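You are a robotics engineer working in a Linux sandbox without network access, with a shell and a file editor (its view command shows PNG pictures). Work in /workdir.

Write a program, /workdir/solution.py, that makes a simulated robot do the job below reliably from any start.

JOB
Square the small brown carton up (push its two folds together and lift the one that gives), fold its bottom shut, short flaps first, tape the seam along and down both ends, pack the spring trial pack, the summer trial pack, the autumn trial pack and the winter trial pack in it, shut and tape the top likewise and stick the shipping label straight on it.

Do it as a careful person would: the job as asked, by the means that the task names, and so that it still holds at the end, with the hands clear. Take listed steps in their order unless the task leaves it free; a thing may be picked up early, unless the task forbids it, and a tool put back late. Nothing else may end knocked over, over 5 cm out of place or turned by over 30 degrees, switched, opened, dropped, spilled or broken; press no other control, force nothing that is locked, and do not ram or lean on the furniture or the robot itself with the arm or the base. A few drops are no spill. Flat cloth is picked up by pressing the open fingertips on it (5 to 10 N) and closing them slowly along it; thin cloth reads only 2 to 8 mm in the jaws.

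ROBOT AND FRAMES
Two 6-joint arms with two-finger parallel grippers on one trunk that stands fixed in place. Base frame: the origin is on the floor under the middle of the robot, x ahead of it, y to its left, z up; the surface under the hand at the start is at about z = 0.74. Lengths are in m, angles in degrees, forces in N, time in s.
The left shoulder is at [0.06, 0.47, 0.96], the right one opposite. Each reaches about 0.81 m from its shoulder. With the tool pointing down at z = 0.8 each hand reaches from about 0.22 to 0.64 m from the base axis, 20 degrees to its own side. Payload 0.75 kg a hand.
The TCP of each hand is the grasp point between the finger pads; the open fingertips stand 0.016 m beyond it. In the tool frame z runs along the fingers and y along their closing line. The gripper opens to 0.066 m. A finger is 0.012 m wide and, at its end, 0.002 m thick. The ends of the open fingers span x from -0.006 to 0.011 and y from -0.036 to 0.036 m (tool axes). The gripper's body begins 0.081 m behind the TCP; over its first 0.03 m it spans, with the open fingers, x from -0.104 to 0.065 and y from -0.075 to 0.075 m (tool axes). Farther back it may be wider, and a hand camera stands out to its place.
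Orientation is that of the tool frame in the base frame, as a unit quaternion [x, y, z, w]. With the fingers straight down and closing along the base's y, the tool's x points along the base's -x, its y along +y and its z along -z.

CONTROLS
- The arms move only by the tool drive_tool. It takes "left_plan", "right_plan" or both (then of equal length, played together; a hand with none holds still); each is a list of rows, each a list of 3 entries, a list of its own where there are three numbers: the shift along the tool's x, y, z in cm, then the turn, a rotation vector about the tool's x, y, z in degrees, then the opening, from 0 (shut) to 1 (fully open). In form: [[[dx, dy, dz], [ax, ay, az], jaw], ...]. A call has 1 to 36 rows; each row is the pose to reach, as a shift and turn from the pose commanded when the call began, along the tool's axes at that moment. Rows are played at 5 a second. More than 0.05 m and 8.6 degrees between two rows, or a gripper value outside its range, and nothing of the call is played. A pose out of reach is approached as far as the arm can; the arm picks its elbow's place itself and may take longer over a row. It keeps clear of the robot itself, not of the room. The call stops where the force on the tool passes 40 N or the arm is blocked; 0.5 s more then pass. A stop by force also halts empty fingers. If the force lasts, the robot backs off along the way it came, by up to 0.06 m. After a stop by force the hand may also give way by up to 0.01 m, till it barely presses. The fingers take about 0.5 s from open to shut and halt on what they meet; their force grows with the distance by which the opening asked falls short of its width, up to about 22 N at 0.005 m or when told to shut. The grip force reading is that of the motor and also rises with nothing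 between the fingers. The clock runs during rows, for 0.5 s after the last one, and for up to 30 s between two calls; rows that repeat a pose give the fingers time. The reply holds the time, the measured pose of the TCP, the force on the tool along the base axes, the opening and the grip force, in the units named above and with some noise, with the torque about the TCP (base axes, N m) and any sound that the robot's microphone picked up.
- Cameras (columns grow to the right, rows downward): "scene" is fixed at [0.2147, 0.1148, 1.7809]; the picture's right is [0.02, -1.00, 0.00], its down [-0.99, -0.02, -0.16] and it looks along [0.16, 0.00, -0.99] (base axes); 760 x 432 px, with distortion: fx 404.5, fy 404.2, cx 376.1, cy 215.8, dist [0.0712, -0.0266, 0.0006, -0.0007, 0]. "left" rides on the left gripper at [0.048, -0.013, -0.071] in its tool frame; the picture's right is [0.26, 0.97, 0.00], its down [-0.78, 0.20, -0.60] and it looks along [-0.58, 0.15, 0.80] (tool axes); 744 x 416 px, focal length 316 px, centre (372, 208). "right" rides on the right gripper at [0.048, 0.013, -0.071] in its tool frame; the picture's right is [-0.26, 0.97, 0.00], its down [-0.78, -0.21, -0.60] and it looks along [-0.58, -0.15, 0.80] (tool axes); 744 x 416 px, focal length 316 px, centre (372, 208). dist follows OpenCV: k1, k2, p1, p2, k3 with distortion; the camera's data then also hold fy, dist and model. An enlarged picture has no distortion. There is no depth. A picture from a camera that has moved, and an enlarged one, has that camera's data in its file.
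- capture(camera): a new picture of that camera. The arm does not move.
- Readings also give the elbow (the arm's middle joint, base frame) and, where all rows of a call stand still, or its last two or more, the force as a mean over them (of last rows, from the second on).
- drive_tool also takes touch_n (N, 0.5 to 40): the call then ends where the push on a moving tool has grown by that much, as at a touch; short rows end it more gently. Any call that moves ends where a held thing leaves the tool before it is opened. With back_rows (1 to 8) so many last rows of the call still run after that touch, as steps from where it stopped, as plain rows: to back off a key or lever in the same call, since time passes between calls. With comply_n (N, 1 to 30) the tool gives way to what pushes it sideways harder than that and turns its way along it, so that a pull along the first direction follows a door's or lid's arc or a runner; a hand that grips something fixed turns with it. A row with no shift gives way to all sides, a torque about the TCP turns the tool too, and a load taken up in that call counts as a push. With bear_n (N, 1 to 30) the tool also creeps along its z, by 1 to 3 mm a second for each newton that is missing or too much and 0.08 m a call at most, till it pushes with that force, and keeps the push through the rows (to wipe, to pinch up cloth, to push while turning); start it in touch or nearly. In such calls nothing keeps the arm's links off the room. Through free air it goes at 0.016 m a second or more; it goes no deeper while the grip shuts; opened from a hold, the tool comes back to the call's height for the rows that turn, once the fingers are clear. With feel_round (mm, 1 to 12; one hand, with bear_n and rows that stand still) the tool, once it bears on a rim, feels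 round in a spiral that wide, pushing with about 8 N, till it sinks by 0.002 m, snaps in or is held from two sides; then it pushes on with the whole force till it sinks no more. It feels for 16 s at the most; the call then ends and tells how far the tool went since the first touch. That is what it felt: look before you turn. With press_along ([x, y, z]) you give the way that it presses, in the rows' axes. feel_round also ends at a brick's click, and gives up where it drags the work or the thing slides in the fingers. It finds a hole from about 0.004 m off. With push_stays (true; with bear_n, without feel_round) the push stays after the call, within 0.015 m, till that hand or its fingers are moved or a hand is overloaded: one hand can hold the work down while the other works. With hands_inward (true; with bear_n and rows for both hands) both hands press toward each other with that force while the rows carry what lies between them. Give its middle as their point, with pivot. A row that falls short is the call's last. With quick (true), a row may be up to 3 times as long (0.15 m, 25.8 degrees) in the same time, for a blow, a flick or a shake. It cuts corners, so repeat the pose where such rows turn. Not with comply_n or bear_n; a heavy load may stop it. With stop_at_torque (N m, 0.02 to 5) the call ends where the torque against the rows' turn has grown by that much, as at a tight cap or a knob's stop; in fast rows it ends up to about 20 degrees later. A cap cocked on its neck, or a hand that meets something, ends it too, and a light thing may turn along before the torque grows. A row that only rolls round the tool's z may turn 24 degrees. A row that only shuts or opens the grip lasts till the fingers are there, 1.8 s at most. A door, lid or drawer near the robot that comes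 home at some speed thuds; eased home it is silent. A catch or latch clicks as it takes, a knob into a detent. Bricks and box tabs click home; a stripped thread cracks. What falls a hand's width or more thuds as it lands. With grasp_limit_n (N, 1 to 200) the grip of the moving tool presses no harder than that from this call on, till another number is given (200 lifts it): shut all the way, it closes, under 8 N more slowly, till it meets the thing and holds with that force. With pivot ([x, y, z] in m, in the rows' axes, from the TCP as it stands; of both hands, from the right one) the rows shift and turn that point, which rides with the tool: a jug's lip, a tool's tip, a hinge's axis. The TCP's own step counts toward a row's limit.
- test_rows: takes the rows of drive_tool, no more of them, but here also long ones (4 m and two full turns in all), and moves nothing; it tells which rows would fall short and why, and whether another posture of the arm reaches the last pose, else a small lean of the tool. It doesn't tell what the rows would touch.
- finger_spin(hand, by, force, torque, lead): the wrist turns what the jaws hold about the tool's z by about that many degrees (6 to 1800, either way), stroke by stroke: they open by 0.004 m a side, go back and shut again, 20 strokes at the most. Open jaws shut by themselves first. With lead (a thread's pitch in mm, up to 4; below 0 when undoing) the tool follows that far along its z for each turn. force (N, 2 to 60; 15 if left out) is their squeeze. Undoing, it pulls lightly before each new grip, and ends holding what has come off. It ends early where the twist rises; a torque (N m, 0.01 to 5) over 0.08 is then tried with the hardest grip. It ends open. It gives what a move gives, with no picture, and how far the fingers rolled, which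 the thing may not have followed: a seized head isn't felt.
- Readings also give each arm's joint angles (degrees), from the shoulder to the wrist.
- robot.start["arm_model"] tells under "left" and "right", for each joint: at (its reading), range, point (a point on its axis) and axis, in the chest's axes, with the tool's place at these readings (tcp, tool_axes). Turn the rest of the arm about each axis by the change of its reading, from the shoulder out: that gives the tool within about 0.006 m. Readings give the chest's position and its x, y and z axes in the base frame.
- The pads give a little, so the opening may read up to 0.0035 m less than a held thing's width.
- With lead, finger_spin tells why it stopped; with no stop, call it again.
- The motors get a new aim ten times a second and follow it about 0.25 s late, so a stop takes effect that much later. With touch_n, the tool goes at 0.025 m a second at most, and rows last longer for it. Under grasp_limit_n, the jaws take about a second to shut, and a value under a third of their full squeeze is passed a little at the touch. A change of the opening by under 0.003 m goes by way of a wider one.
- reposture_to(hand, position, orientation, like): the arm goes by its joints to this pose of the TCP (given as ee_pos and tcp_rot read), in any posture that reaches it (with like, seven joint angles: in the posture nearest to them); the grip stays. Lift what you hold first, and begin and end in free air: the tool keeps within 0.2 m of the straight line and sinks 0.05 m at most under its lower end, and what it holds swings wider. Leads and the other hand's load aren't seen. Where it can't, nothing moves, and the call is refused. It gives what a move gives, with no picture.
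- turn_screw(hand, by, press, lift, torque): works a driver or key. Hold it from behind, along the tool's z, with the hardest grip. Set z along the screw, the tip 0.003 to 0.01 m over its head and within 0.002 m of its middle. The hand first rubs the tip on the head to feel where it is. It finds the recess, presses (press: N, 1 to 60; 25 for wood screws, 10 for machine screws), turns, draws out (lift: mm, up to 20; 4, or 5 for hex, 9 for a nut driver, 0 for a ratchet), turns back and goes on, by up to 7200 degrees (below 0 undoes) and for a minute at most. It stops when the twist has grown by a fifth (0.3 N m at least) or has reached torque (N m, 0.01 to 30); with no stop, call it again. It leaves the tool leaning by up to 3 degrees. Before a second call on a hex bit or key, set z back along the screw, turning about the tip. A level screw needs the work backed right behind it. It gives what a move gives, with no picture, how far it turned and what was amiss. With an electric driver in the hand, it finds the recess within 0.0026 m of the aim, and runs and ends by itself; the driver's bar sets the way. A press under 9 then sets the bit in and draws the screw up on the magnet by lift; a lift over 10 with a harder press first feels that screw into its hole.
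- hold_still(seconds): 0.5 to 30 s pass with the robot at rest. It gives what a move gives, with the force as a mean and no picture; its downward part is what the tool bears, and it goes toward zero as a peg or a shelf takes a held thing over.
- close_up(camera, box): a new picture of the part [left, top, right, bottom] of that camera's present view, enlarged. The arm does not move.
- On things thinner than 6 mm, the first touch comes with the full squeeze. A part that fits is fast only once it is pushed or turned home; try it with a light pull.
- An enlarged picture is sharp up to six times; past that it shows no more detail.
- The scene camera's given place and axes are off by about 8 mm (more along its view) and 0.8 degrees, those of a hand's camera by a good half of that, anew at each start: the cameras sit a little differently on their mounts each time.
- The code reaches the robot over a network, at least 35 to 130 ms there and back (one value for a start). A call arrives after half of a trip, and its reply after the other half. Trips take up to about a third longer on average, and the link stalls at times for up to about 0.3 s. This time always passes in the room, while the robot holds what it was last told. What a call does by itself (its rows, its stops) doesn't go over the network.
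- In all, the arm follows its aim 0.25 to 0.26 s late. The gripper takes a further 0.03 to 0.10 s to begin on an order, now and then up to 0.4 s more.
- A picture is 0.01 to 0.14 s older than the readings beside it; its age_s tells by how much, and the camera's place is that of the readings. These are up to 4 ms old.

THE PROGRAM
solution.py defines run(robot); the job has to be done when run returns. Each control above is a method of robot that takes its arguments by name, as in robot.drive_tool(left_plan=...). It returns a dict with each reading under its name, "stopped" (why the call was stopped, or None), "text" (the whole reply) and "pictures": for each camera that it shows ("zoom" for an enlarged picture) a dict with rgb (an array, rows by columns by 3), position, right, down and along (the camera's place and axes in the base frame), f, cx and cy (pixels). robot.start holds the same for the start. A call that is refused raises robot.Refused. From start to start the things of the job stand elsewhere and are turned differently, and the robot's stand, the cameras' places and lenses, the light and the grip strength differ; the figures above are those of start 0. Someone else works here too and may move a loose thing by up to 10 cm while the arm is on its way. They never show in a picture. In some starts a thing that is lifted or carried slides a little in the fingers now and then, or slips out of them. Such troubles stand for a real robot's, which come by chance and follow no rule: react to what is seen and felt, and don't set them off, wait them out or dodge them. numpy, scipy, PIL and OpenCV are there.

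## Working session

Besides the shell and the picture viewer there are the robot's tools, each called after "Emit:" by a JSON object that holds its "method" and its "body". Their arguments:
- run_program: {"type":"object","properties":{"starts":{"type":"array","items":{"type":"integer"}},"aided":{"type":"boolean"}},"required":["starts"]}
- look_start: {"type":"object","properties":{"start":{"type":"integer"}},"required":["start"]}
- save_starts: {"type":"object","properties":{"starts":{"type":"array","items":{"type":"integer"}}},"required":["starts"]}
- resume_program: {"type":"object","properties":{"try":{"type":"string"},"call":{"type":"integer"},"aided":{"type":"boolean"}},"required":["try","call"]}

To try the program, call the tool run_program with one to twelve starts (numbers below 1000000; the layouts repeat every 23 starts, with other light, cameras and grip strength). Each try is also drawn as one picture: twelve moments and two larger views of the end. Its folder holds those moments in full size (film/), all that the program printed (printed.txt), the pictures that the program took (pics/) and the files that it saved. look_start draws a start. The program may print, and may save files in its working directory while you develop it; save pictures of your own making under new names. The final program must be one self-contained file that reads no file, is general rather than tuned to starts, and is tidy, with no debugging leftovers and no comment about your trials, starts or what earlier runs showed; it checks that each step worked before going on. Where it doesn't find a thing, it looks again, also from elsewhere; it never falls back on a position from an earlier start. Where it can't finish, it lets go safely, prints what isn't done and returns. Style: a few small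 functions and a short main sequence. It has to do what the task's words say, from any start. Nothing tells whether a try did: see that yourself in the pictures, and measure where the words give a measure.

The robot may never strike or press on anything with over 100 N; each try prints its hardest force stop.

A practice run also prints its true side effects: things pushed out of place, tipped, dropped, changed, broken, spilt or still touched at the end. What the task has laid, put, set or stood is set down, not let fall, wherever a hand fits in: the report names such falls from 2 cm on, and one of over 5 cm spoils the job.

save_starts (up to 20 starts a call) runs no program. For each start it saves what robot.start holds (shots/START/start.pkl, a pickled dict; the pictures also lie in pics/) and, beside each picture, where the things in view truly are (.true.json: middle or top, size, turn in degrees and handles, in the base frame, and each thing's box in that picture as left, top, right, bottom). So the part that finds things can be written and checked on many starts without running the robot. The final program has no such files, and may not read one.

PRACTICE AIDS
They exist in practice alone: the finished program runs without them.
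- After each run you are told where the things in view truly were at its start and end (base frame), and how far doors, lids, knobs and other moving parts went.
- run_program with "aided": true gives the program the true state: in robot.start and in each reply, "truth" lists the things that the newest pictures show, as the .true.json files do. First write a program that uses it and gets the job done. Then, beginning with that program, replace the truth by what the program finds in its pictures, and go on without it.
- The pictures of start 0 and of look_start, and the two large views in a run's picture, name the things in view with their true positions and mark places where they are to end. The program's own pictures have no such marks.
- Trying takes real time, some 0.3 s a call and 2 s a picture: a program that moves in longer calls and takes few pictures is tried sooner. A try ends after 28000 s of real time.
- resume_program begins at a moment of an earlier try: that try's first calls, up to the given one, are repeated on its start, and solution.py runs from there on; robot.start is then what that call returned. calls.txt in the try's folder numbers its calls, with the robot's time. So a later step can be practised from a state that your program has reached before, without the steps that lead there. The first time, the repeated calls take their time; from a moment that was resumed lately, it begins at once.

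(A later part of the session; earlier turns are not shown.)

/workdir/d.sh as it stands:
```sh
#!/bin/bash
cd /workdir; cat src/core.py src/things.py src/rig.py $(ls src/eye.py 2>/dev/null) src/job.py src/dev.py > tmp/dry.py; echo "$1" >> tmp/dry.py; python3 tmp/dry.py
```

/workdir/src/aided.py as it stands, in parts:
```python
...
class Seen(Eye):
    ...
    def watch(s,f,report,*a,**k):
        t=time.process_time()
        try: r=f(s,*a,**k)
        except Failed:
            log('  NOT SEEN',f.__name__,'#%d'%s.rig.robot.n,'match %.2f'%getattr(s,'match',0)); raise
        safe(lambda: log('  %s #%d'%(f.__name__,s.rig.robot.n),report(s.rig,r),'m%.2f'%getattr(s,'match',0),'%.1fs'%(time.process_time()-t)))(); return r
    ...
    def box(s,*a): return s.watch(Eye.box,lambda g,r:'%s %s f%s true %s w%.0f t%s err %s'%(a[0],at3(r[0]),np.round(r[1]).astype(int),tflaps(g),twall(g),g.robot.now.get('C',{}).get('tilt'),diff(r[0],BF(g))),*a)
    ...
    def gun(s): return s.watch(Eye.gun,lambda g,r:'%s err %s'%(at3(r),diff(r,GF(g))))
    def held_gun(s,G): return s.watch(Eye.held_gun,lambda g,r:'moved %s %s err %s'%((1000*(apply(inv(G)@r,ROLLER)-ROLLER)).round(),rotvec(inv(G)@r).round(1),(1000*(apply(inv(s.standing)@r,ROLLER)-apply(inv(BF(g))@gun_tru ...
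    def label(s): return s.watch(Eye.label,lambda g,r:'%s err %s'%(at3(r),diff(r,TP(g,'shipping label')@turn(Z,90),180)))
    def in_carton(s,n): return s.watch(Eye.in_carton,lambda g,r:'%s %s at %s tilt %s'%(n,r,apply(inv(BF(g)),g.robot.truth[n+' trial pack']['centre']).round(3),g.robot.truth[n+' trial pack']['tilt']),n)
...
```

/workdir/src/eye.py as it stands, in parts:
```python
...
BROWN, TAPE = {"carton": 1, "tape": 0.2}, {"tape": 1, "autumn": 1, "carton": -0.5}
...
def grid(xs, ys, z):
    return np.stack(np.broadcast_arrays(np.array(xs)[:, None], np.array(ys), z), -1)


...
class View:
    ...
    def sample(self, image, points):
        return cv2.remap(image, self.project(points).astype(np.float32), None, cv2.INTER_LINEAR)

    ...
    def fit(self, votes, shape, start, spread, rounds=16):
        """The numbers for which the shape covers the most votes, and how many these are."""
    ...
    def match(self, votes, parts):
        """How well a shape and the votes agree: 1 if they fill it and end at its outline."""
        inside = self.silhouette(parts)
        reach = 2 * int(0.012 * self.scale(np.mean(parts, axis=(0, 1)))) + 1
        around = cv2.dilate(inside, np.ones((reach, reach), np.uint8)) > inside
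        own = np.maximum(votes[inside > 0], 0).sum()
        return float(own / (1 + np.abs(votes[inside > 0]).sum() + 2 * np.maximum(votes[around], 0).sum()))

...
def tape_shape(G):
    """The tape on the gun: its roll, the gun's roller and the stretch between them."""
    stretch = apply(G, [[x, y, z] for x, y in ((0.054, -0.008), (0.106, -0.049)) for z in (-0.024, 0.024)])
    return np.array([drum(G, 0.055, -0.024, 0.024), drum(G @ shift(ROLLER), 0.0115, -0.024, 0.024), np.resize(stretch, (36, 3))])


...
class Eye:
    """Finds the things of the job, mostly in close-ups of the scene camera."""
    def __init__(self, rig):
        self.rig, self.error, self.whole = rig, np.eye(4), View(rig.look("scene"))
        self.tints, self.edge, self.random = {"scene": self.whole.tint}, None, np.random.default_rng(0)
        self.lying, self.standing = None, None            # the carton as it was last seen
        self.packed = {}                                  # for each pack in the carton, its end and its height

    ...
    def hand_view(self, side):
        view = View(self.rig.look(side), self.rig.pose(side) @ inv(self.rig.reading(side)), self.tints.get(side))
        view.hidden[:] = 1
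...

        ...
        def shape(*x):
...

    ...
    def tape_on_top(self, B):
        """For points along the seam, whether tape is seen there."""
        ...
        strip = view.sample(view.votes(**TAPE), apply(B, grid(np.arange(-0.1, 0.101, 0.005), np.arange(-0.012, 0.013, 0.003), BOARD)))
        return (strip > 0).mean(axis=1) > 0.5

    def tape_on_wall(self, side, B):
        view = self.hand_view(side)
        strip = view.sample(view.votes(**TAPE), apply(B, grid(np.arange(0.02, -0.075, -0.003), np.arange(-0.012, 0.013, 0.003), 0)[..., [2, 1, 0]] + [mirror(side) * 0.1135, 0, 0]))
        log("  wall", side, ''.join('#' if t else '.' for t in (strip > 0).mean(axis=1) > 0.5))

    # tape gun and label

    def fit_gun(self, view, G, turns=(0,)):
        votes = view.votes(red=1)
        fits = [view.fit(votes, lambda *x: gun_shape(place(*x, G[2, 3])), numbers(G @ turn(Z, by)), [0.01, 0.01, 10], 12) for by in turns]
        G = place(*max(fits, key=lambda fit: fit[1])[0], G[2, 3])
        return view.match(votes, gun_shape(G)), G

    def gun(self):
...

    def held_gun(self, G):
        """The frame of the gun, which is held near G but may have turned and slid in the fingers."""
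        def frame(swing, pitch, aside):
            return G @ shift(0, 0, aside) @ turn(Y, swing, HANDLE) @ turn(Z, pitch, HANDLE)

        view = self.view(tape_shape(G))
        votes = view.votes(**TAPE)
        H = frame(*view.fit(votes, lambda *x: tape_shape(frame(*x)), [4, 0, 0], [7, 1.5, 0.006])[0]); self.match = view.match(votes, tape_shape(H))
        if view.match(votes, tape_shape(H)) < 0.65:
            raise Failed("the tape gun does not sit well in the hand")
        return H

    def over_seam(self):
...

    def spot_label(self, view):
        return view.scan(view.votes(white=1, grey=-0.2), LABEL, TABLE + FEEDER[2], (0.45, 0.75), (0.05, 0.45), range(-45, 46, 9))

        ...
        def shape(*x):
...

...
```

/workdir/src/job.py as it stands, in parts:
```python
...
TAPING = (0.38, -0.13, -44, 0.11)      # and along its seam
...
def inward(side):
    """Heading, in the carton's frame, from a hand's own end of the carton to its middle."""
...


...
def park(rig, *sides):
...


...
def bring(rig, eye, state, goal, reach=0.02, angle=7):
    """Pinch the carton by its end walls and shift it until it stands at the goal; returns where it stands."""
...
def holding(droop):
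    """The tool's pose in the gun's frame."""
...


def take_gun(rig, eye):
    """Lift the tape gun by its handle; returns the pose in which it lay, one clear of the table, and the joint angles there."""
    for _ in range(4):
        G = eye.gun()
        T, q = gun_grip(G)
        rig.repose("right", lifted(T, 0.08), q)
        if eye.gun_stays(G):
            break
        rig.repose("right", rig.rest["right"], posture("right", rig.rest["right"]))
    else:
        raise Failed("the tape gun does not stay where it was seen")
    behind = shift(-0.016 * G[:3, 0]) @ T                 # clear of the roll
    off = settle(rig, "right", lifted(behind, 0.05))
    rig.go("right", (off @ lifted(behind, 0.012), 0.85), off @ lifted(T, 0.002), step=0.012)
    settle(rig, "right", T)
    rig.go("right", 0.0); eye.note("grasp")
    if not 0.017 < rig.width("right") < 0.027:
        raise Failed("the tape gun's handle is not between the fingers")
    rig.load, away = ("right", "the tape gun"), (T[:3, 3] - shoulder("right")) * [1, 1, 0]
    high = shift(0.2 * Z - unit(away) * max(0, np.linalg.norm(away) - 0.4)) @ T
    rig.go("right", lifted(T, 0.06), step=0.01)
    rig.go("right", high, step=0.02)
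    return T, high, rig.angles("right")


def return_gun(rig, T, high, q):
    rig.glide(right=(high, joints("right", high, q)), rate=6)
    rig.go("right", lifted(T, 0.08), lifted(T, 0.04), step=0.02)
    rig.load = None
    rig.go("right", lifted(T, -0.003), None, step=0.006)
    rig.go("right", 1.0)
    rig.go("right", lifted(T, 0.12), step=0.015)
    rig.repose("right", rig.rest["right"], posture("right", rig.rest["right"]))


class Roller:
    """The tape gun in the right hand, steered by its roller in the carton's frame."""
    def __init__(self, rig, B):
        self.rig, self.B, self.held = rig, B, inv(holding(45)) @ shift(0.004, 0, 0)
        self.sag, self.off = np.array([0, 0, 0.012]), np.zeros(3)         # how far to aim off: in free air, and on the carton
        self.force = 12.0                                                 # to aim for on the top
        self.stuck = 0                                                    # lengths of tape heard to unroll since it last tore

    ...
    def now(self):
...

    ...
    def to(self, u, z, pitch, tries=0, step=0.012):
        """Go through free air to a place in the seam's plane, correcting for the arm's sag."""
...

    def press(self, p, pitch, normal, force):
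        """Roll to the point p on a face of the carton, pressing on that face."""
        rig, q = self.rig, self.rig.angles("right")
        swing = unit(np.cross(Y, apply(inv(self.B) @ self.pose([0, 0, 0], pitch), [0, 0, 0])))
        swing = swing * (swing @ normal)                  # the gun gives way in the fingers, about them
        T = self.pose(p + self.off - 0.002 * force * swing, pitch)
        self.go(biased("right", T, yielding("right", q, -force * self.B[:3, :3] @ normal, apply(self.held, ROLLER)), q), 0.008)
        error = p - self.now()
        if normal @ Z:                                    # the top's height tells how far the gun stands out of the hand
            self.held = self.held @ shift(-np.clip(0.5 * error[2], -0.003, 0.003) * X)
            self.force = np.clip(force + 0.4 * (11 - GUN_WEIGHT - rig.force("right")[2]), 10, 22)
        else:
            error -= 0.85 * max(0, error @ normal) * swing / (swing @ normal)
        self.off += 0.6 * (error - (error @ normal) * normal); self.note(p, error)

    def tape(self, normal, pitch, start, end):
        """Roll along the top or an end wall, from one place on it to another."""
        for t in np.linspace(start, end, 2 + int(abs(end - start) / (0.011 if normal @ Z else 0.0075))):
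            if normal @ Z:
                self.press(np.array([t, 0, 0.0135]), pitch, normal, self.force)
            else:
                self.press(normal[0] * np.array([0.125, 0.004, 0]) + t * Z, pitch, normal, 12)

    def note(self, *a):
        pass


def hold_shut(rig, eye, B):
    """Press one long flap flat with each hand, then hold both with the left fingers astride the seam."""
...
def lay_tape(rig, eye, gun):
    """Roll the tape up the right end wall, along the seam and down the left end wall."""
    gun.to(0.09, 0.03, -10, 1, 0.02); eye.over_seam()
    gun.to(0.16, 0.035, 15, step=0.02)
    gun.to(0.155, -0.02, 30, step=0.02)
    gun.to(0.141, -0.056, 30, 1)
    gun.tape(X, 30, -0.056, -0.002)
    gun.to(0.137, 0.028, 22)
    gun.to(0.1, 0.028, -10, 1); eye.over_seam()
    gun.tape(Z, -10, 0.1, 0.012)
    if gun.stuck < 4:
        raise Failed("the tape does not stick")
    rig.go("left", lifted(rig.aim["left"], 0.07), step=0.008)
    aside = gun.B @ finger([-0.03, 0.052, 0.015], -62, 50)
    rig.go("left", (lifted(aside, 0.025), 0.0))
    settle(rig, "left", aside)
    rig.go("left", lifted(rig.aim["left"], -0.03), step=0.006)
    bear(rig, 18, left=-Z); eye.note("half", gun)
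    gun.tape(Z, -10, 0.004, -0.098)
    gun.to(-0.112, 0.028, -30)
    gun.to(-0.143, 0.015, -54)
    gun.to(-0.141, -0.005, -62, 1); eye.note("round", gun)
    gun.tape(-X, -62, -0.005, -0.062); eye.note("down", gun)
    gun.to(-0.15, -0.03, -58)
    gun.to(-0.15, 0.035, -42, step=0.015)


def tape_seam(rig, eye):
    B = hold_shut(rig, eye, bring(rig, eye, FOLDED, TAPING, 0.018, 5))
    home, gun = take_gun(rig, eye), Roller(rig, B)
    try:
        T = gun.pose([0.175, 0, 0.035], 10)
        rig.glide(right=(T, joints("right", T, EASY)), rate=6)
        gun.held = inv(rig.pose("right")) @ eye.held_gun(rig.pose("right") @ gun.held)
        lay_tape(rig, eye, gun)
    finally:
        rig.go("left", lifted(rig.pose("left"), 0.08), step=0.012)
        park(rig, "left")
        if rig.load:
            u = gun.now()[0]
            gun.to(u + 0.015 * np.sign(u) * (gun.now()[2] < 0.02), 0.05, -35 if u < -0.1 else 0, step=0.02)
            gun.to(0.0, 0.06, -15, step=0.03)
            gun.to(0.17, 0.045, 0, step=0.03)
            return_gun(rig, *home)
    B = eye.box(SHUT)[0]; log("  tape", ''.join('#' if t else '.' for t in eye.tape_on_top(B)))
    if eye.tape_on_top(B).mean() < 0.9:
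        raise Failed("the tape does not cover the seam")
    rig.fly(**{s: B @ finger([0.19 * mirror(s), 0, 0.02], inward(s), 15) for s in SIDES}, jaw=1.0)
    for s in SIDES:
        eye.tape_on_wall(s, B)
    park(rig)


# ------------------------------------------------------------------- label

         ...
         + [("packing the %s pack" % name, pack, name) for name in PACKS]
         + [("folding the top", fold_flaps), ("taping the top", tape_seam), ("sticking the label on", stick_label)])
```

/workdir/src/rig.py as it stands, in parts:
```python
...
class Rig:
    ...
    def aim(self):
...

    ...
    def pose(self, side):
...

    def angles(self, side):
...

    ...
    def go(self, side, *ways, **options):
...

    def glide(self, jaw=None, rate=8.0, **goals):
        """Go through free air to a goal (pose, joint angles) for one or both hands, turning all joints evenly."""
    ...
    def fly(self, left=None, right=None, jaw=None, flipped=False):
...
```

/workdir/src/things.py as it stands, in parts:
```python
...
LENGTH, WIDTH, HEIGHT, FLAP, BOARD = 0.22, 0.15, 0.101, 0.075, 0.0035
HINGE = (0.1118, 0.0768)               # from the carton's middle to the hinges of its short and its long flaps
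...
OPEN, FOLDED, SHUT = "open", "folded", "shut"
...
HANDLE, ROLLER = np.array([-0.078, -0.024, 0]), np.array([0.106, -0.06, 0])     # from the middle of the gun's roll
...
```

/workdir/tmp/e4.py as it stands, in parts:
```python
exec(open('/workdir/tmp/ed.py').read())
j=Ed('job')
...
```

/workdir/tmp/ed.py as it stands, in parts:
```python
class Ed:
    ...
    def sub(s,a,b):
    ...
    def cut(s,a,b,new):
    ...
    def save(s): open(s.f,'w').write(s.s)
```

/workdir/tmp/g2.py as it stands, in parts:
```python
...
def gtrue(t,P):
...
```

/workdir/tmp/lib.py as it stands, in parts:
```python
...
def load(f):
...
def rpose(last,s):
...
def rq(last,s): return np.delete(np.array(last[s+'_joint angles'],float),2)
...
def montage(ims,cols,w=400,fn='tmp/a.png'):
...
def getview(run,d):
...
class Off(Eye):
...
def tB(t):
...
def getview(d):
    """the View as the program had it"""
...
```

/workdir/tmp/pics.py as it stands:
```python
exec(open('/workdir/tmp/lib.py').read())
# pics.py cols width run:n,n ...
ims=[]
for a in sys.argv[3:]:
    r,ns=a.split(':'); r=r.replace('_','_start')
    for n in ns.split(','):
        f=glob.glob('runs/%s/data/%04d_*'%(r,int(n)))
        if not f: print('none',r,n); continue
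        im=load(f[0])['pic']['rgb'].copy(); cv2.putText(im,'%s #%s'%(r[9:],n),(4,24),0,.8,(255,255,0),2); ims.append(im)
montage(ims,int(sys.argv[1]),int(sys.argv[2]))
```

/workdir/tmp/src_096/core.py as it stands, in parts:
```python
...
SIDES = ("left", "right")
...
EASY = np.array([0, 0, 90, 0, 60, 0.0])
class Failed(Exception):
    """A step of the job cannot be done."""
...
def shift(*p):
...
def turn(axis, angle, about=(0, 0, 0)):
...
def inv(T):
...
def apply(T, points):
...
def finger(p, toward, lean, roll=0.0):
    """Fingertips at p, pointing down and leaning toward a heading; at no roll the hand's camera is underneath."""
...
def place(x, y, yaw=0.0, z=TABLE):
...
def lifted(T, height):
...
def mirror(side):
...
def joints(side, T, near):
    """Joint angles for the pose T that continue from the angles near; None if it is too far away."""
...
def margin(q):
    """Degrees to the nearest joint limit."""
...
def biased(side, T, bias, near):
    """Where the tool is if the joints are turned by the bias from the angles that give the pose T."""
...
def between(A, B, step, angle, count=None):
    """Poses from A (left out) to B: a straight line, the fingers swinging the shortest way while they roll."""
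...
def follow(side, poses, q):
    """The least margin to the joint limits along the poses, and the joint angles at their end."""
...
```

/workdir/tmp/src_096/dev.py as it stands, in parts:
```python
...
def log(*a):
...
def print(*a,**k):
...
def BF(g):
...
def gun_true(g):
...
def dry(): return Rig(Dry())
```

View /workdir/runs/097_start252/film.png

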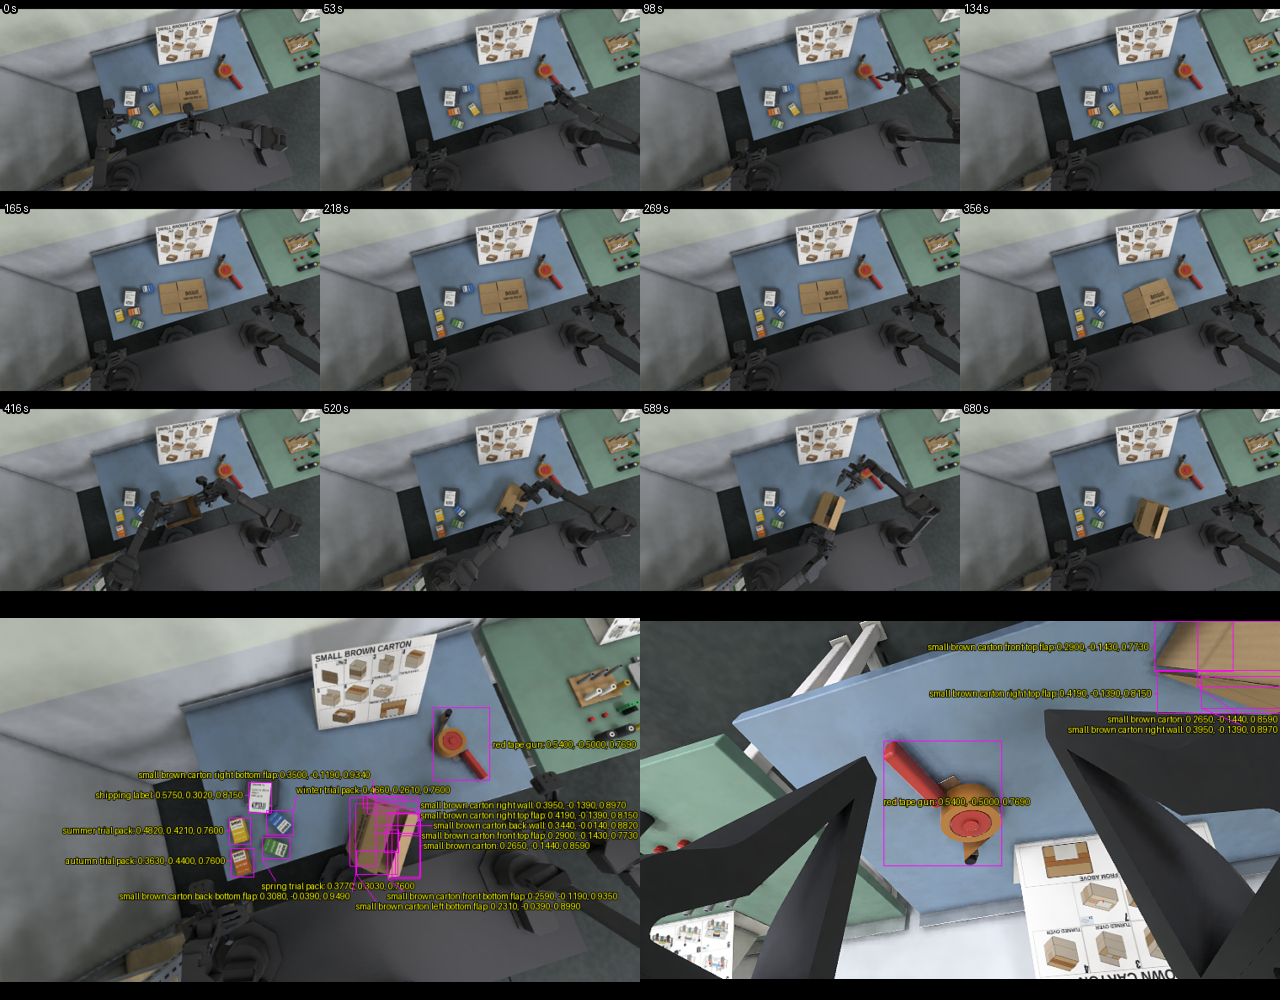

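```bash
cd /workdir && tail -32 runs/097_start252/log.txt | cut -c1-170; python3 tmp/pics.py 4 480 097_252:311,380
```

```text
  box #269 folded 0.384 -0.005 -91 f[39 39] true [40, 38, 86, 86] w90 t88 err (7 0 -0.0) m0.96 0.6s
  box #276 folded 0.404 -0.143 -45 f[40 37] true [39, 38, 86, 86] w90 t90 err (9 -3 -0.2) m0.95 0.6s
  box #278 folded 0.403 -0.142 -45 f[46 37] true [39, 38, 86, 86] w90 t90 err (7 -2 -0.1) m0.94 0.5s
  box #285 folded 0.418 -0.131 -46 f[39 38] true [39, 38, 86, 86] w90 t90 err (10 -3 -0.6) m0.94 0.5s
  box #287 folded 0.415 -0.128 -46 f[41 38] true [39, 38, 86, 86] w90 t90 err (7 -0 -1.5) m0.92 0.5s
    pressed #292 0.404 -0.130 -44 [90, 90, 90, 90] [-2 -1 15] [ 5  1 16] 
  box #298 shut 0.410 -0.132 -45 f[98 86] true [90, 90, 90, 90] w90 t90 err (7 1 -0.7) m0.95 0.5s
   astride -2 6
  gun #300 0.585 -0.482 16 err (10 -2 0.9) m0.95 0.8s
  stays 0.91 [0.0079 0.0058 1.1787]
    grasp [ 0.0088 -0.0042 -0.0004] 0.0219
  NOT SEEN held_gun #312 match 0.54
   #316 read [172 -4 38] true [173 12 35] phi 2 F [ 5  6 -1] 
   #318 read [-7 -6 48] true [92 16 45] phi -14 F [ 0  1 -6] 
   #320 read [169 -9 40] true [239 -17 39] phi 1 F [-3 -4 -9] 
PRINT tape seam: the tape gun does not sit well in the hand
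  box #333 folded 0.363 -0.076 -40 f[52 55] true [50, 50, 87, 87] w90 t90 err (7 -0 0.1) m0.97 0.5s
  box #335 folded 0.363 -0.075 -40 f[51 55] true [50, 50, 87, 87] w90 t90 err (6 0 0.1) m0.97 0.5s
  box #342 folded 0.417 -0.130 -46 f[65 58] true [50, 50, 87, 87] w90 t90 err (10 -2 -0.0) m0.96 0.5s
  box #344 folded 0.413 -0.127 -46 f[51 51] true [50, 50, 87, 87] w90 t90 err (6 0 -0.0) m0.93 0.5s
    pressed #347 0.400 -0.128 -42 [90, 90, 90, 90] [-5  3 17] [ 2  0 16] 
  box #352 shut 0.405 -0.131 -42 f[99 87] true [90, 90, 90, 90] w90 t90 err (8 1 -0.2) m0.95 0.5s
   astride 12 6
  gun #354 0.584 -0.483 16 err (10 -2 1.2) m0.95 0.9s
  stays 0.91 [0.0075 0.0058 1.1333]
    grasp [ 0.0095 -0.0042 -0.0012] 0.0217
  NOT SEEN held_gun #366 match 0.51
   #370 read [183 -7 30] true [185 12 28] phi 3 F [ 1  1 -6] 
   #372 read [-4 -4 50] true [100 20 48] phi -14 F [ 0  4 -4] 
   #374 read [172 -8 40] true [271 -8 39] phi 1 F [-4 -5 -7] 
PRINT tape seam: the tape gun does not sit well in the hand
GAVE UP taping the bottom the tape gun does not sit well in the hand
none 097_start252 311
none 097_start252 380Traceback (most recent call last):
  File "/workdir/tmp/pics.py", line 10, in <module>
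    montage(ims,int(sys.argv[1]),int(sys.argv[2]))
    ~~~~~~~^^^^^^^^^^^^^^^^^^^^^^^^^^^^^^^^^^^^^^^
  File "<string>", line 47, in montage
    return _nx.concatenate(arrs, 0, dtype=dtype, casting=casting)
           ~~~~~~~~~~~~~~~^^^^^^^^^^^^^^^^^^^^^^^^^^^^^^^^^^^^^^^
ValueError: need at least one array to concatenate
```

View /workdir/tmp/a.png

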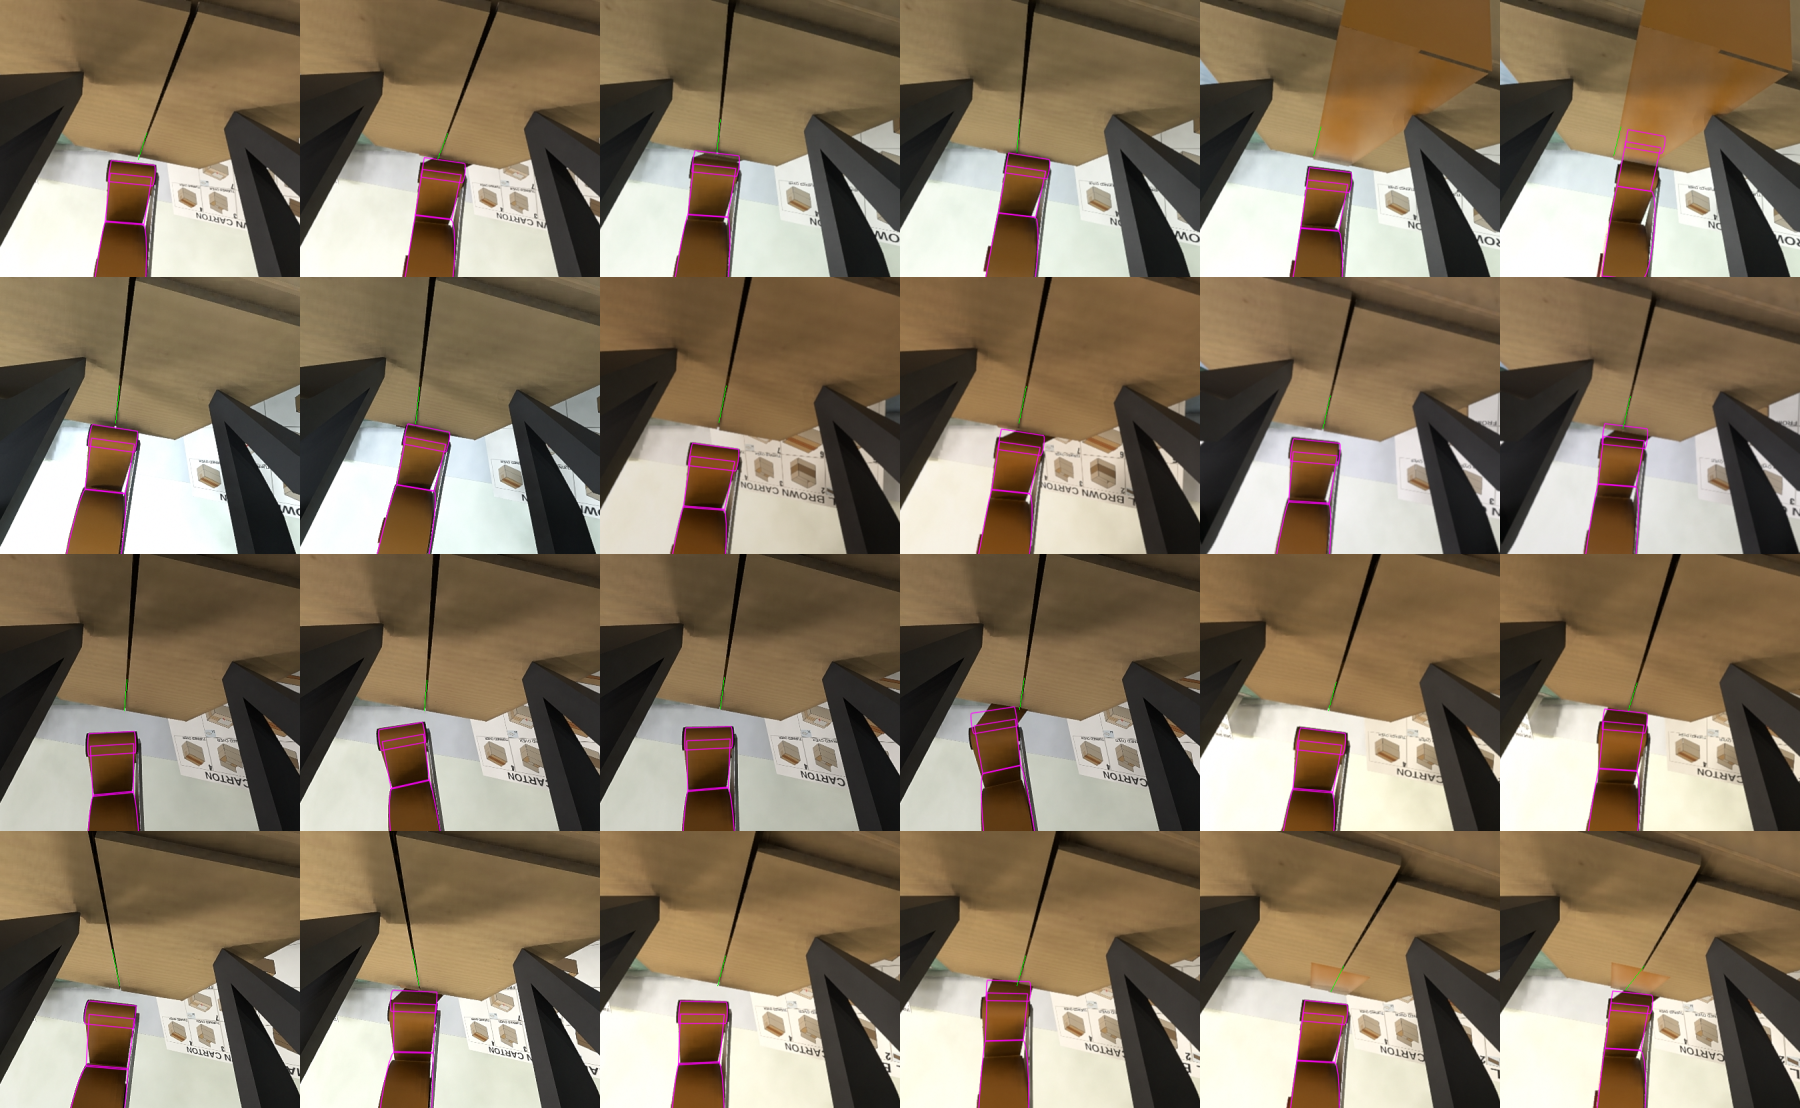

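```bash
cd /workdir && ls runs/089_start10/film | tail -4; python3 - <<'E'
import cv2,numpy as np
ims=[]
for r in ('089_start10','095_start237','095_start241'):
    im=cv2.imread('/workdir/runs/%s/film.png'%r); h=im.shape[0]; ims.append(im[h-390:])
cv2.imwrite('/workdir/tmp/a.png',np.vstack(ims))
E
```

```text
08_425s.png
09_497s.png
10_604s.png
11_658s.png
```

View /workdir/tmp/a.png

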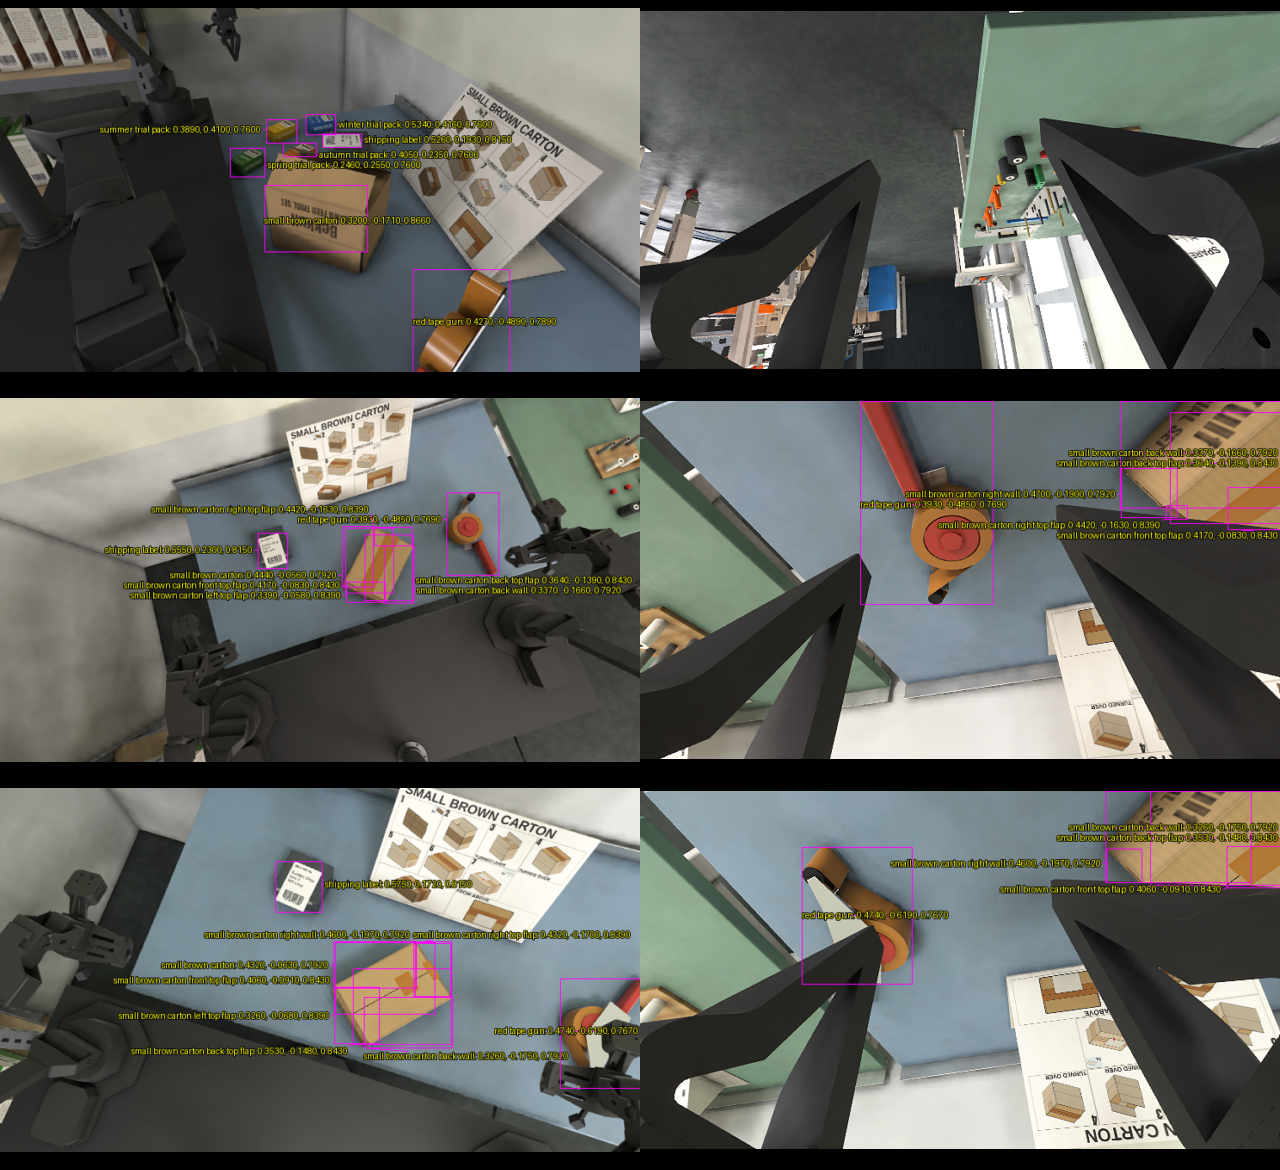

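```bash
cd /workdir && for d in runs/097_* runs/096_*; do echo $d $(grep -E "RIP|held_gun" $d/log.txt | awk '/held_gun/{if(l)printf "%s | ", l; l=""} /RIP/{l=$NF} END{print l}') $(grep -c LIMIT $d/log.txt) $(grep -E "^  wall" $d/log.txt | awk '{print gsub(/#/,"")}'); done; cat > tmp/k9.py <<'E'
g=dry()
for edge in (0.2,0.28,0.32):
 for z in (0.917,0.845):
  for dx,dy,dyaw in ((0,0,0),(0.015,0.015,4),(0.015,0.015,-4),(-0.015,-0.015,0)):
    B=place(max(0.38,edge+0.11)+dx,-0.13+dy,-44+dyaw,z); out=''
    for sw in (-10,-5,0,5,10,15,20):
        r=Roller(g,B); r.held=r.held@turn(Y,sw,HANDLE); q=EASY; worst=99; el=999
        for u,zz,p in ((0.175,0.035,10),(0.1,0.03,-10),(0.155,-0.02,30),(0.125,-0.056,30),(0.125,0,30),(0.1,0.03,-10),(0,0.01,-10),(-0.098,0.01,-10),(-0.112,0.04,-30),(-0.143,0.027,-54),(-0.141,0.007,-62),(-0.115,-0.062,-62),(-0.15,0.047,-42)):
            p=joints('right',r.pose([u,0,zz],p),q); worst=min(worst,margin(p)); q=q if p is None else p; el=min(el,q[2])
        out+='%4d/%3d '%(worst,el)
    print(edge,z,dx,dyaw,out)
E
./d.sh "$(cat tmp/k9.py)"
```

```text
runs/097_start231 17 0 29 25
runs/097_start233 18 | 19 0 26 27
runs/097_start234 15 0 26 24
runs/097_start236 17 0 27 22
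runs/097_start238 17 0 26 24
runs/097_start239 2 0
runs/097_start242 16 0 21 24
runs/097_start244 17 0 25 29
runs/097_start246 7 | 18 3 27 27
runs/097_start252 0
runs/096_start230 15 | 20 0 32 30 27 32
runs/096_start231 16 | 20 0 29 25 32 32
runs/096_start233 9 | 17 | 20 0 26 27 24 32
runs/096_start234 0
runs/096_start236 17 | 20 0 27 22 27 32
runs/096_start238 0
runs/096_start239 12 | 14 | 8
runs/096_start242 0
runs/096_start243 0
runs/096_start244 0
runs/096_start246 13 0 21 7
runs/096_start252 16 0 26 27
0.2 0.917 0 0   36/ 73   33/ 67   30/ 59   26/ 50   21/ 39   12/ 21  -99/ 41 
0.2 0.917 0.015 4   38/ 72   35/ 66   33/ 59   30/ 51   25/ 41   19/ 26  -99/ 42 
0.2 0.917 0.015 -4   28/ 58   24/ 49   18/ 37  -99/ 26  -99/ 37  -99/ 37  -99/ 42 
0.2 0.917 -0.015 0   38/ 77   36/ 71   33/ 64   29/ 57   23/ 48   17/ 36  -99/ 20 
0.2 0.845 0 0   28/ 78   26/ 72   24/ 66   21/ 58   18/ 50   14/ 39    5/ 20 
0.2 0.845 0.015 4   30/ 80   28/ 74   26/ 69   24/ 62   21/ 55   18/ 47   12/ 35 
0.2 0.845 0.015 -4   21/ 64   19/ 56   16/ 47   11/ 34  -99/ 27  -99/ 21  -99/ 50 
0.2 0.845 -0.015 0   30/ 82   28/ 77   26/ 70   24/ 64   21/ 56   18/ 47   13/ 36 
0.28 0.917 0 0   36/ 74   33/ 67   31/ 60   27/ 51   21/ 40   13/ 23  -99/ 35 
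0.28 0.917 0.015 4   38/ 69   36/ 62   33/ 55   30/ 46   24/ 34  -99/ 29  -99/ 34 
0.28 0.917 0.015 -4   29/ 58   24/ 49   19/ 37  -99/ 26  -99/ 37  -99/ 36  -99/ 36 
0.28 0.917 -0.015 0   38/ 78   36/ 72   33/ 65   30/ 57   24/ 48   18/ 37  -99/ 21 
0.28 0.845 0 0   28/ 79   26/ 73   24/ 66   22/ 59   19/ 50   14/ 40    6/ 22 
0.28 0.845 0.015 4   30/ 76   28/ 71   26/ 65   24/ 58   21/ 50   18/ 40   13/ 25 
0.28 0.845 0.015 -4   21/ 64   19/ 56   16/ 47   11/ 35  -99/ 28  -99/ 20  -99/ 50 
0.28 0.845 -0.015 0   30/ 83   28/ 77   26/ 71   24/ 64   21/ 57   19/ 48   13/ 37 
0.32 0.917 0 0   36/ 69   34/ 62   31/ 54   27/ 45   22/ 33  -99/ 24  -99/ 33 
0.32 0.917 0.015 4   30/ 52   26/ 42   19/ 28  -99/ 23  -99/ 28  -99/ 33  -99/ 41 
0.32 0.917 0.015 -4   29/ 59   25/ 50   19/ 38  -99/ 22  -99/ 37  -99/ 21  -99/ 38 
0.32 0.917 -0.015 0   38/ 74   36/ 68   34/ 61   31/ 53   27/ 44   22/ 31  -99/ 22 
0.32 0.845 0 0   28/ 76   26/ 70   24/ 64   22/ 57   19/ 49   15/ 39    7/ 22 
0.32 0.845 0.015 4   27/ 61   24/ 54   21/ 45   16/ 34  -99/ 33  -99/ 32  -99/ 38 
0.32 0.845 0.015 -4   22/ 65   19/ 57   16/ 48   11/ 36  -99/ 27  -99/ 27  -99/ 32 
0.32 0.845 -0.015 0   30/ 81   29/ 76   27/ 70   25/ 64   22/ 57   19/ 49   15/ 39 
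```

```bash
cd /workdir && cp -r src tmp/src_097 && cat > tmp/e1.py <<'E'
exec(open('/workdir/tmp/ed.py').read())
e=Ed('eye')
e.cut('    def held_gun(self, G):','    def spot_label(self, view):','''    def seam(self, view, B):
        """How far aside the seam's dark line, or the tape on it, is seen from where it should be."""
        across = np.arange(-0.05, 0.05, 0.0005)
        top = apply(B, grid(np.arange(0.01, 0.095, 0.002), across, BOARD / 2))
        line = cv2.morphologyEx(view.sample(np.log(view.light + 6), top), cv2.MORPH_BLACKHAT, np.ones((1, 15), np.uint8))
        tape = cv2.blur(np.maximum(view.sample(view.votes(**TAPE), top), 0), (97, 1))
        return across[(line + 0.7 * tape).mean(axis=0).argmax()]

    def held_gun(self, G, B):
        """The frame of the gun, which hovers near G over the seam but may have swung in the fingers, and that swing."""
        def frame(swing, aside, out=0.0):
            return G @ turn(Y, swing, (HANDLE + ROLLER) / 2) @ shift(out, 0, aside)

        view = self.hand_view("left")
        votes = view.votes(**{**TAPE, "carton": -0.2})
        x, _ = view.fit(votes, lambda *x: tape_shape(frame(*x)), [2, -0.003, 0], [8, 0.016, 0.008]); self.match = view.match(votes, tape_shape(frame(*x)))
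        if view.match(votes, tape_shape(frame(*x))) < 0.6 or abs(x[0]) > 22:
            raise Failed("the tape gun does not sit well in the hand")
        return shift(-self.seam(view, B) * B[:3, 1]) @ frame(*x[:2]), x[0]

''')
e.cut('    def tape_on_wall(self, side, B):','    # tape gun and label','''    def tape_on_wall(self, side, B):
        """Whether a hand's camera sees tape running down the end wall before it."""
        view, wall = self.hand_view(side), B @ shift(mirror(side) * (HINGE[0] + BOARD / 2), 0, 0) @ turn(Y, 90)
        strip = view.sample(view.votes(**TAPE), apply(wall, grid(np.arange(0.012, 0.04, 0.003), np.arange(-0.012, 0.013, 0.003), 0))); log("  wall", side, ''.join('#' if t else '.' for t in (view.sample(view.votes(**TAPE), apply(wall, grid(np.arange(-0.02, 0.075, 0.003), np.arange(-0.012, 0.013, 0.003), 0))) > 0).mean(axis=1) > 0.5))
        return (strip > 0).mean() > 0.5

''')
e.sub('''        self.packed = {}  ''','''        self.gun_place = None                             # from where the tape gun was taken, until it is back there
        self.packed = {}  ''')
e.save()
j=Ed('job')
j.sub('''    """Lift the tape gun by its handle; returns the pose in which it lay, one clear of the table, and the joint angles there."""''','''    """Lift the tape gun by its handle."""''')
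j.sub('''    rig.go("right", lifted(T, 0.06), step=0.01)
    rig.go("right", high, step=0.02)
    return T, high, rig.angles("right")


def return_gun(rig, T, high, q):
''','''    eye.gun_place = eye.gun_place or (T, high, follow("right", between(T, high, 0.02, 7), rig.angles("right"))[1])
    rig.go("right", lifted(T, 0.06), step=0.01)
    rig.go("right", high, step=0.02)


def return_gun(rig, eye):
    T, high, q = eye.gun_place
''')
j.sub('''    rig.glide(right=(high, joints("right", high, q)), rate=6)
    rig.go("right", lifted(T, 0.08), lifted(T, 0.04), step=0.02)
    rig.load = None
''','''    rig.glide(right=(high, q), rate=6)
    rig.go("right", lifted(T, 0.08), lifted(T, 0.04), step=0.02)
    rig.load = eye.gun_place = None
''')
j.sub('''        self.rig, self.B, self.held = rig, B, inv(holding(45)) @ shift(0.004, 0, 0)
''','''        self.rig, self.B = rig, B
        self.held = self.usual = inv(holding(45)) @ shift(0.004, 0, 0)
''')
j.sub('''    def press(self, p, pitch, normal, force):''','''    def line_up(self, eye):
        """Hover over the seam's right end until the roller is seen to be in line with it."""
        for _ in range(3):
            self.to(0.1, 0.03, -10, 1, 0.016)
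            T = self.rig.pose("right")
            G, swing = eye.held_gun(T @ self.usual, self.B)
            self.held = inv(T) @ G @ turn(Y, min(-2, 6 - swing), ROLLER)          # the arm sags, and its reach is limited
            if abs(self.now()[1]) < 0.006:
                return

    def press(self, p, pitch, normal, force):''')
j.sub('np.array([t, 0, 0.0135])','np.array([t, 0.003, 0.0135])')
j.sub('self.press(normal[0] * np.array([0.125, 0.004, 0]) + t * Z, pitch, normal, 12)','self.press(0.125 * normal + t * Z, pitch, normal, 12)')
j.cut('''    gun.to(0.09, 0.03, -10, 1, 0.02); eye.over_seam()''','''    rig.go("left", lifted(rig.aim["left"], 0.07), step=0.008)''','''    gun.line_up(eye)
    for _ in range(2):
        gun.to(0.16, 0.035, 15, step=0.02)
        gun.to(0.155, -0.02, 30, step=0.02)
        gun.to(0.141, -0.056, 30, 1)
        gun.tape(X, 30, -0.056, -0.002)
        gun.to(0.137, 0.028, 22)
        gun.line_up(eye)
        if gun.stuck > 1:
            break
    gun.to(0.1, 0.028, -10, 1)
    gun.tape(Z, -10, 0.1, 0.012)
    if gun.stuck < 5:
        raise Failed("the tape does not stick")
''')
j.cut('''def tape_seam(rig, eye):''','''# ------------------------------------------------------------------- label''','''def tape_seam(rig, eye):
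    gun = Roller(rig, hold_shut(rig, eye, bring(rig, eye, FOLDED, TAPING, 0.018, 5)))
    try:
        take_gun(rig, eye)
        T = gun.pose([0.175, 0, 0.04], 10)
        rig.glide(right=(T, joints("right", T, EASY)), rate=6)
        lay_tape(rig, eye, gun)
    except (Failed, rig.robot.Refused):
        if rig.load:
            put_gun_back(rig, eye, gun)
        raise
    put_gun_back(rig, eye, gun)
    B = eye.box(SHUT)[0]; log("  tape", ''.join('#' if t else '.' for t in eye.tape_on_top(B)))
    if eye.tape_on_top(B).mean() < 0.9:
        raise Failed("the tape does not cover the seam")
    rig.fly(**{s: B @ finger([0.19 * mirror(s), 0, 0.02], inward(s), 15) for s in SIDES}, jaw=1.0)
    if not all(eye.tape_on_wall(s, B) for s in SIDES):
        raise Failed("the tape does not run down both ends")
    park(rig)


''')
j.save()
E
python3 tmp/e1.py; cat tmp/ed.py
```

```text
class Ed:
    def __init__(s,name): s.f='/workdir/src/%s.py'%name; s.s=open(s.f).read()
    def sub(s,a,b):
        assert s.s.count(a)==1,(s.s.count(a),a)
        s.s=s.s.replace(a,b); return s
    def cut(s,a,b,new):
        assert s.s.count(a)==1,(s.s.count(a),a)
        i=s.s.index(a); j=s.s.index(b,i) if b else len(s.s)
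        s.s=s.s[:i]+new+s.s[j:]; return s
    def save(s): open(s.f,'w').write(s.s)
```

```bash
cd /workdir && cat > tmp/e2.py <<'E'
exec(open('/workdir/tmp/ed.py').read())
j=Ed('job')
j.cut('''    try:
        take_gun(rig, eye)''','''    B = eye.box(SHUT)[0]; log("  tape"''','''    take_gun(rig, eye)
    T = gun.pose([0.175, 0, 0.04], 10)
    rig.glide(right=(T, joints("right", T, EASY)), rate=6)
    try:
        lay_tape(rig, eye, gun)
    finally:
        if rig.load:
            gun.leave()
            return_gun(rig, eye)
    rig.go("left", lifted(rig.pose("left"), 0.08), step=0.012)
    park(rig, "left")
''')
j.sub('''    def note(self, *a):
        pass
''','''    def leave(self):
        """Draw the gun off the carton, to beyond its right end."""
        u, _, z = self.now()
        self.to(u + 0.015 * np.sign(u) * (z < 0.02), 0.05, -35 if u < -0.1 else 0, step=0.02)
        if u < 0:
            self.to(0.0, 0.06, -15, step=0.03)
        self.to(max(u, 0.17), 0.045, 0, step=0.03)

    def note(self, *a):
        pass
''')
j.sub('''("sticking the label on", stick_label)])
''','''("sticking the label on", stick_label)])
''')
j.save()
a=Ed('aided')
a.cut('    def held_gun(s,G):','    def label(s)','''    def held_gun(s,G,B): return s.watch(Eye.held_gun,lambda g,r:'swing %.1f lat %.0f true %.0f tilt %.0f'%(r[1],1000*apply(inv(B)@r[0],ROLLER)[1],1000*apply(inv(BF(g))@gun_true(g),ROLLER)[1],np.degrees(r[0][2,2])),G,B)
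''')
a.save()
E
python3 tmp/e2.py; cat > tmp/o3.py <<'E'
__name__='x'
exec(open('/workdir/tmp/g2.py').read())
for f in sorted(glob.glob('runs/%s_*/data/*%s_left.pkl'%(sys.argv[1],sys.argv[2]))):
    d=load(f); v=getview(d); la=d['last']
    P=biased('right',rpose(la,'right'),d['bias']['right'],rq(la,'right')); Gt,a=gtrue(d['truth']['red tape gun'],P); Bt=tB(d['now']); B=d['eye']['standing']
    e=Off([v],None); H,sw=e.held_gun(P@inv(holding(45))@shift(0.004,0,0),B)
    Hb,Gb=inv(B)@H,inv(Bt)@Gt; r,rt=apply(Hb,ROLLER),apply(Gb,ROLLER)
    print(f.split('/')[1][9:],d['n'],'m%.2f swing %5.1f seam %5.1f'%(e.match,sw,1000*e.seam(v,B)),'lat %5.1f true %5.1f  err %5.1f'%(1000*r[1],1000*rt[1],1000*(r[1]-rt[1])),'tilt %5.1f true %5.1f err %5.1f'%(np.degrees(Hb[2,2]),np.degrees(Gb[2,2]),np.degrees(Hb[2,2]-Gb[2,2])))
E
python3 tmp/o3.py 097 over_seam
```

```text
231 262 m0.95 swing  -0.4 seam   4.0 lat  -2.2 true  -4.2  err   1.9 tilt   3.8 true   5.0 err  -1.1
231 294 m0.92 swing   2.6 seam   4.0 lat   9.9 true   9.2  err   0.7 tilt   1.2 true   3.0 err  -1.8
233 272 m0.98 swing  -2.0 seam -10.0 lat   4.4 true   1.6  err   2.8 tilt   4.2 true   4.0 err   0.2
233 304 m0.97 swing   0.6 seam -10.0 lat  16.9 true  14.3  err   2.7 tilt   1.6 true   2.0 err  -0.4
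233 433 m0.97 swing   0.5 seam -28.0 lat  21.5 true  -0.5  err  22.0 tilt   3.2 true   4.0 err  -0.8
233 467 m0.95 swing   0.9 seam   4.5 lat  -0.7 true   8.8  err  -9.6 tilt   3.2 true   3.0 err   0.2
234 270 m0.98 swing  -2.3 seam   1.0 lat   1.0 true   2.5  err  -1.5 tilt   2.3 true   1.0 err   1.3
234 304 m0.98 swing   0.5 seam  -2.5 lat  14.6 true  14.3  err   0.3 tilt  -0.6 true  -1.0 err   0.4
236 295 m0.91 swing   6.3 seam  -6.5 lat   3.3 true   3.3  err  -0.0 tilt   3.4 true   2.0 err   1.4
236 329 m0.89 swing   7.8 seam  -7.0 lat   9.4 true   5.6  err   3.8 tilt   2.8 true   3.0 err  -0.2
238 253 m0.98 swing  -4.6 seam   2.5 lat  -2.9 true  -4.5  err   1.5 tilt   4.5 true   4.0 err   0.4
238 285 m0.97 swing  -4.0 seam   2.0 lat   5.7 true   2.6  err   3.0 tilt   3.6 true   4.0 err  -0.4
239 316 m0.92 swing  -1.4 seam  -6.5 lat  -7.0 true  -6.0  err  -1.0 tilt  12.8 true  11.9 err   0.9
239 350 m0.95 swing  -7.3 seam -10.5 lat -18.9 true -19.7  err   0.7 tilt  19.2 true  18.7 err   0.6
239 423 m0.93 swing   1.8 seam  -4.5 lat  -5.6 true  -3.4  err  -2.2 tilt  12.0 true  10.9 err   1.1
239 457 m0.81 swing  -5.8 seam  -8.5 lat -21.0 true -23.1  err   2.1 tilt  20.3 true  19.6 err   0.7
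242 275 m0.88 swing   8.2 seam   1.5 lat  -0.8 true  -3.3  err   2.5 tilt   2.8 true   3.0 err  -0.2
242 307 m0.86 swing   7.2 seam   1.0 lat   0.9 true   1.6  err  -0.7 tilt   4.2 true   4.0 err   0.2
244 298 m0.92 swing  -1.6 seam   0.0 lat  -2.1 true  -1.8  err  -0.3 tilt   3.8 true   3.0 err   0.8
244 330 m0.89 swing  -4.6 seam  -4.0 lat  -1.1 true   0.8  err  -1.9 tilt   7.3 true   5.0 err   2.3
246 264 m0.92 swing  -1.7 seam  -8.0 lat  -7.6 true -11.9  err   4.3 tilt   9.6 true   9.0 err   0.6
246 296 m0.87 swing  -1.6 seam  -7.5 lat  -4.2 true  -9.7  err   5.5 tilt  10.0 true  10.9 err  -0.9
246 434 m0.92 swing   9.9 seam -29.5 lat  23.1 true  -1.6  err  24.7 tilt   5.3 true   5.0 err   0.3
246 466 m0.90 swing   9.6 seam -28.5 lat  29.8 true   5.5  err  24.4 tilt   6.2 true   5.0 err   1.2
```

```bash
cd /workdir && cat > tmp/o4.py <<'E'
__name__='x'
exec(open('/workdir/tmp/g2.py').read())
ims=[]
for f in ['runs/097_start233/data/0433_over_seam_left.pkl','runs/097_start233/data/0467_over_seam_left.pkl','runs/097_start246/data/0434_over_seam_left.pkl','runs/097_start246/data/0264_over_seam_left.pkl']:
    d=load(f); v=getview(d); B=d['eye']['standing']
    top=apply(B,grid(np.arange(-0.1,0.11,0.0005),np.arange(-0.07,0.07,0.0005),0.002))
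    c=v.sample(v.chroma,top); o=c[...,0]-c[...,1]
    ims+=[v.sample(v.rgb,top),cv2.cvtColor(np.uint8(np.clip((o-np.median(o))*250+100,0,255)),cv2.COLOR_GRAY2RGB)]
montage(ims,8,230)
E
python3 tmp/o4.py
```

```text
(no output)
```

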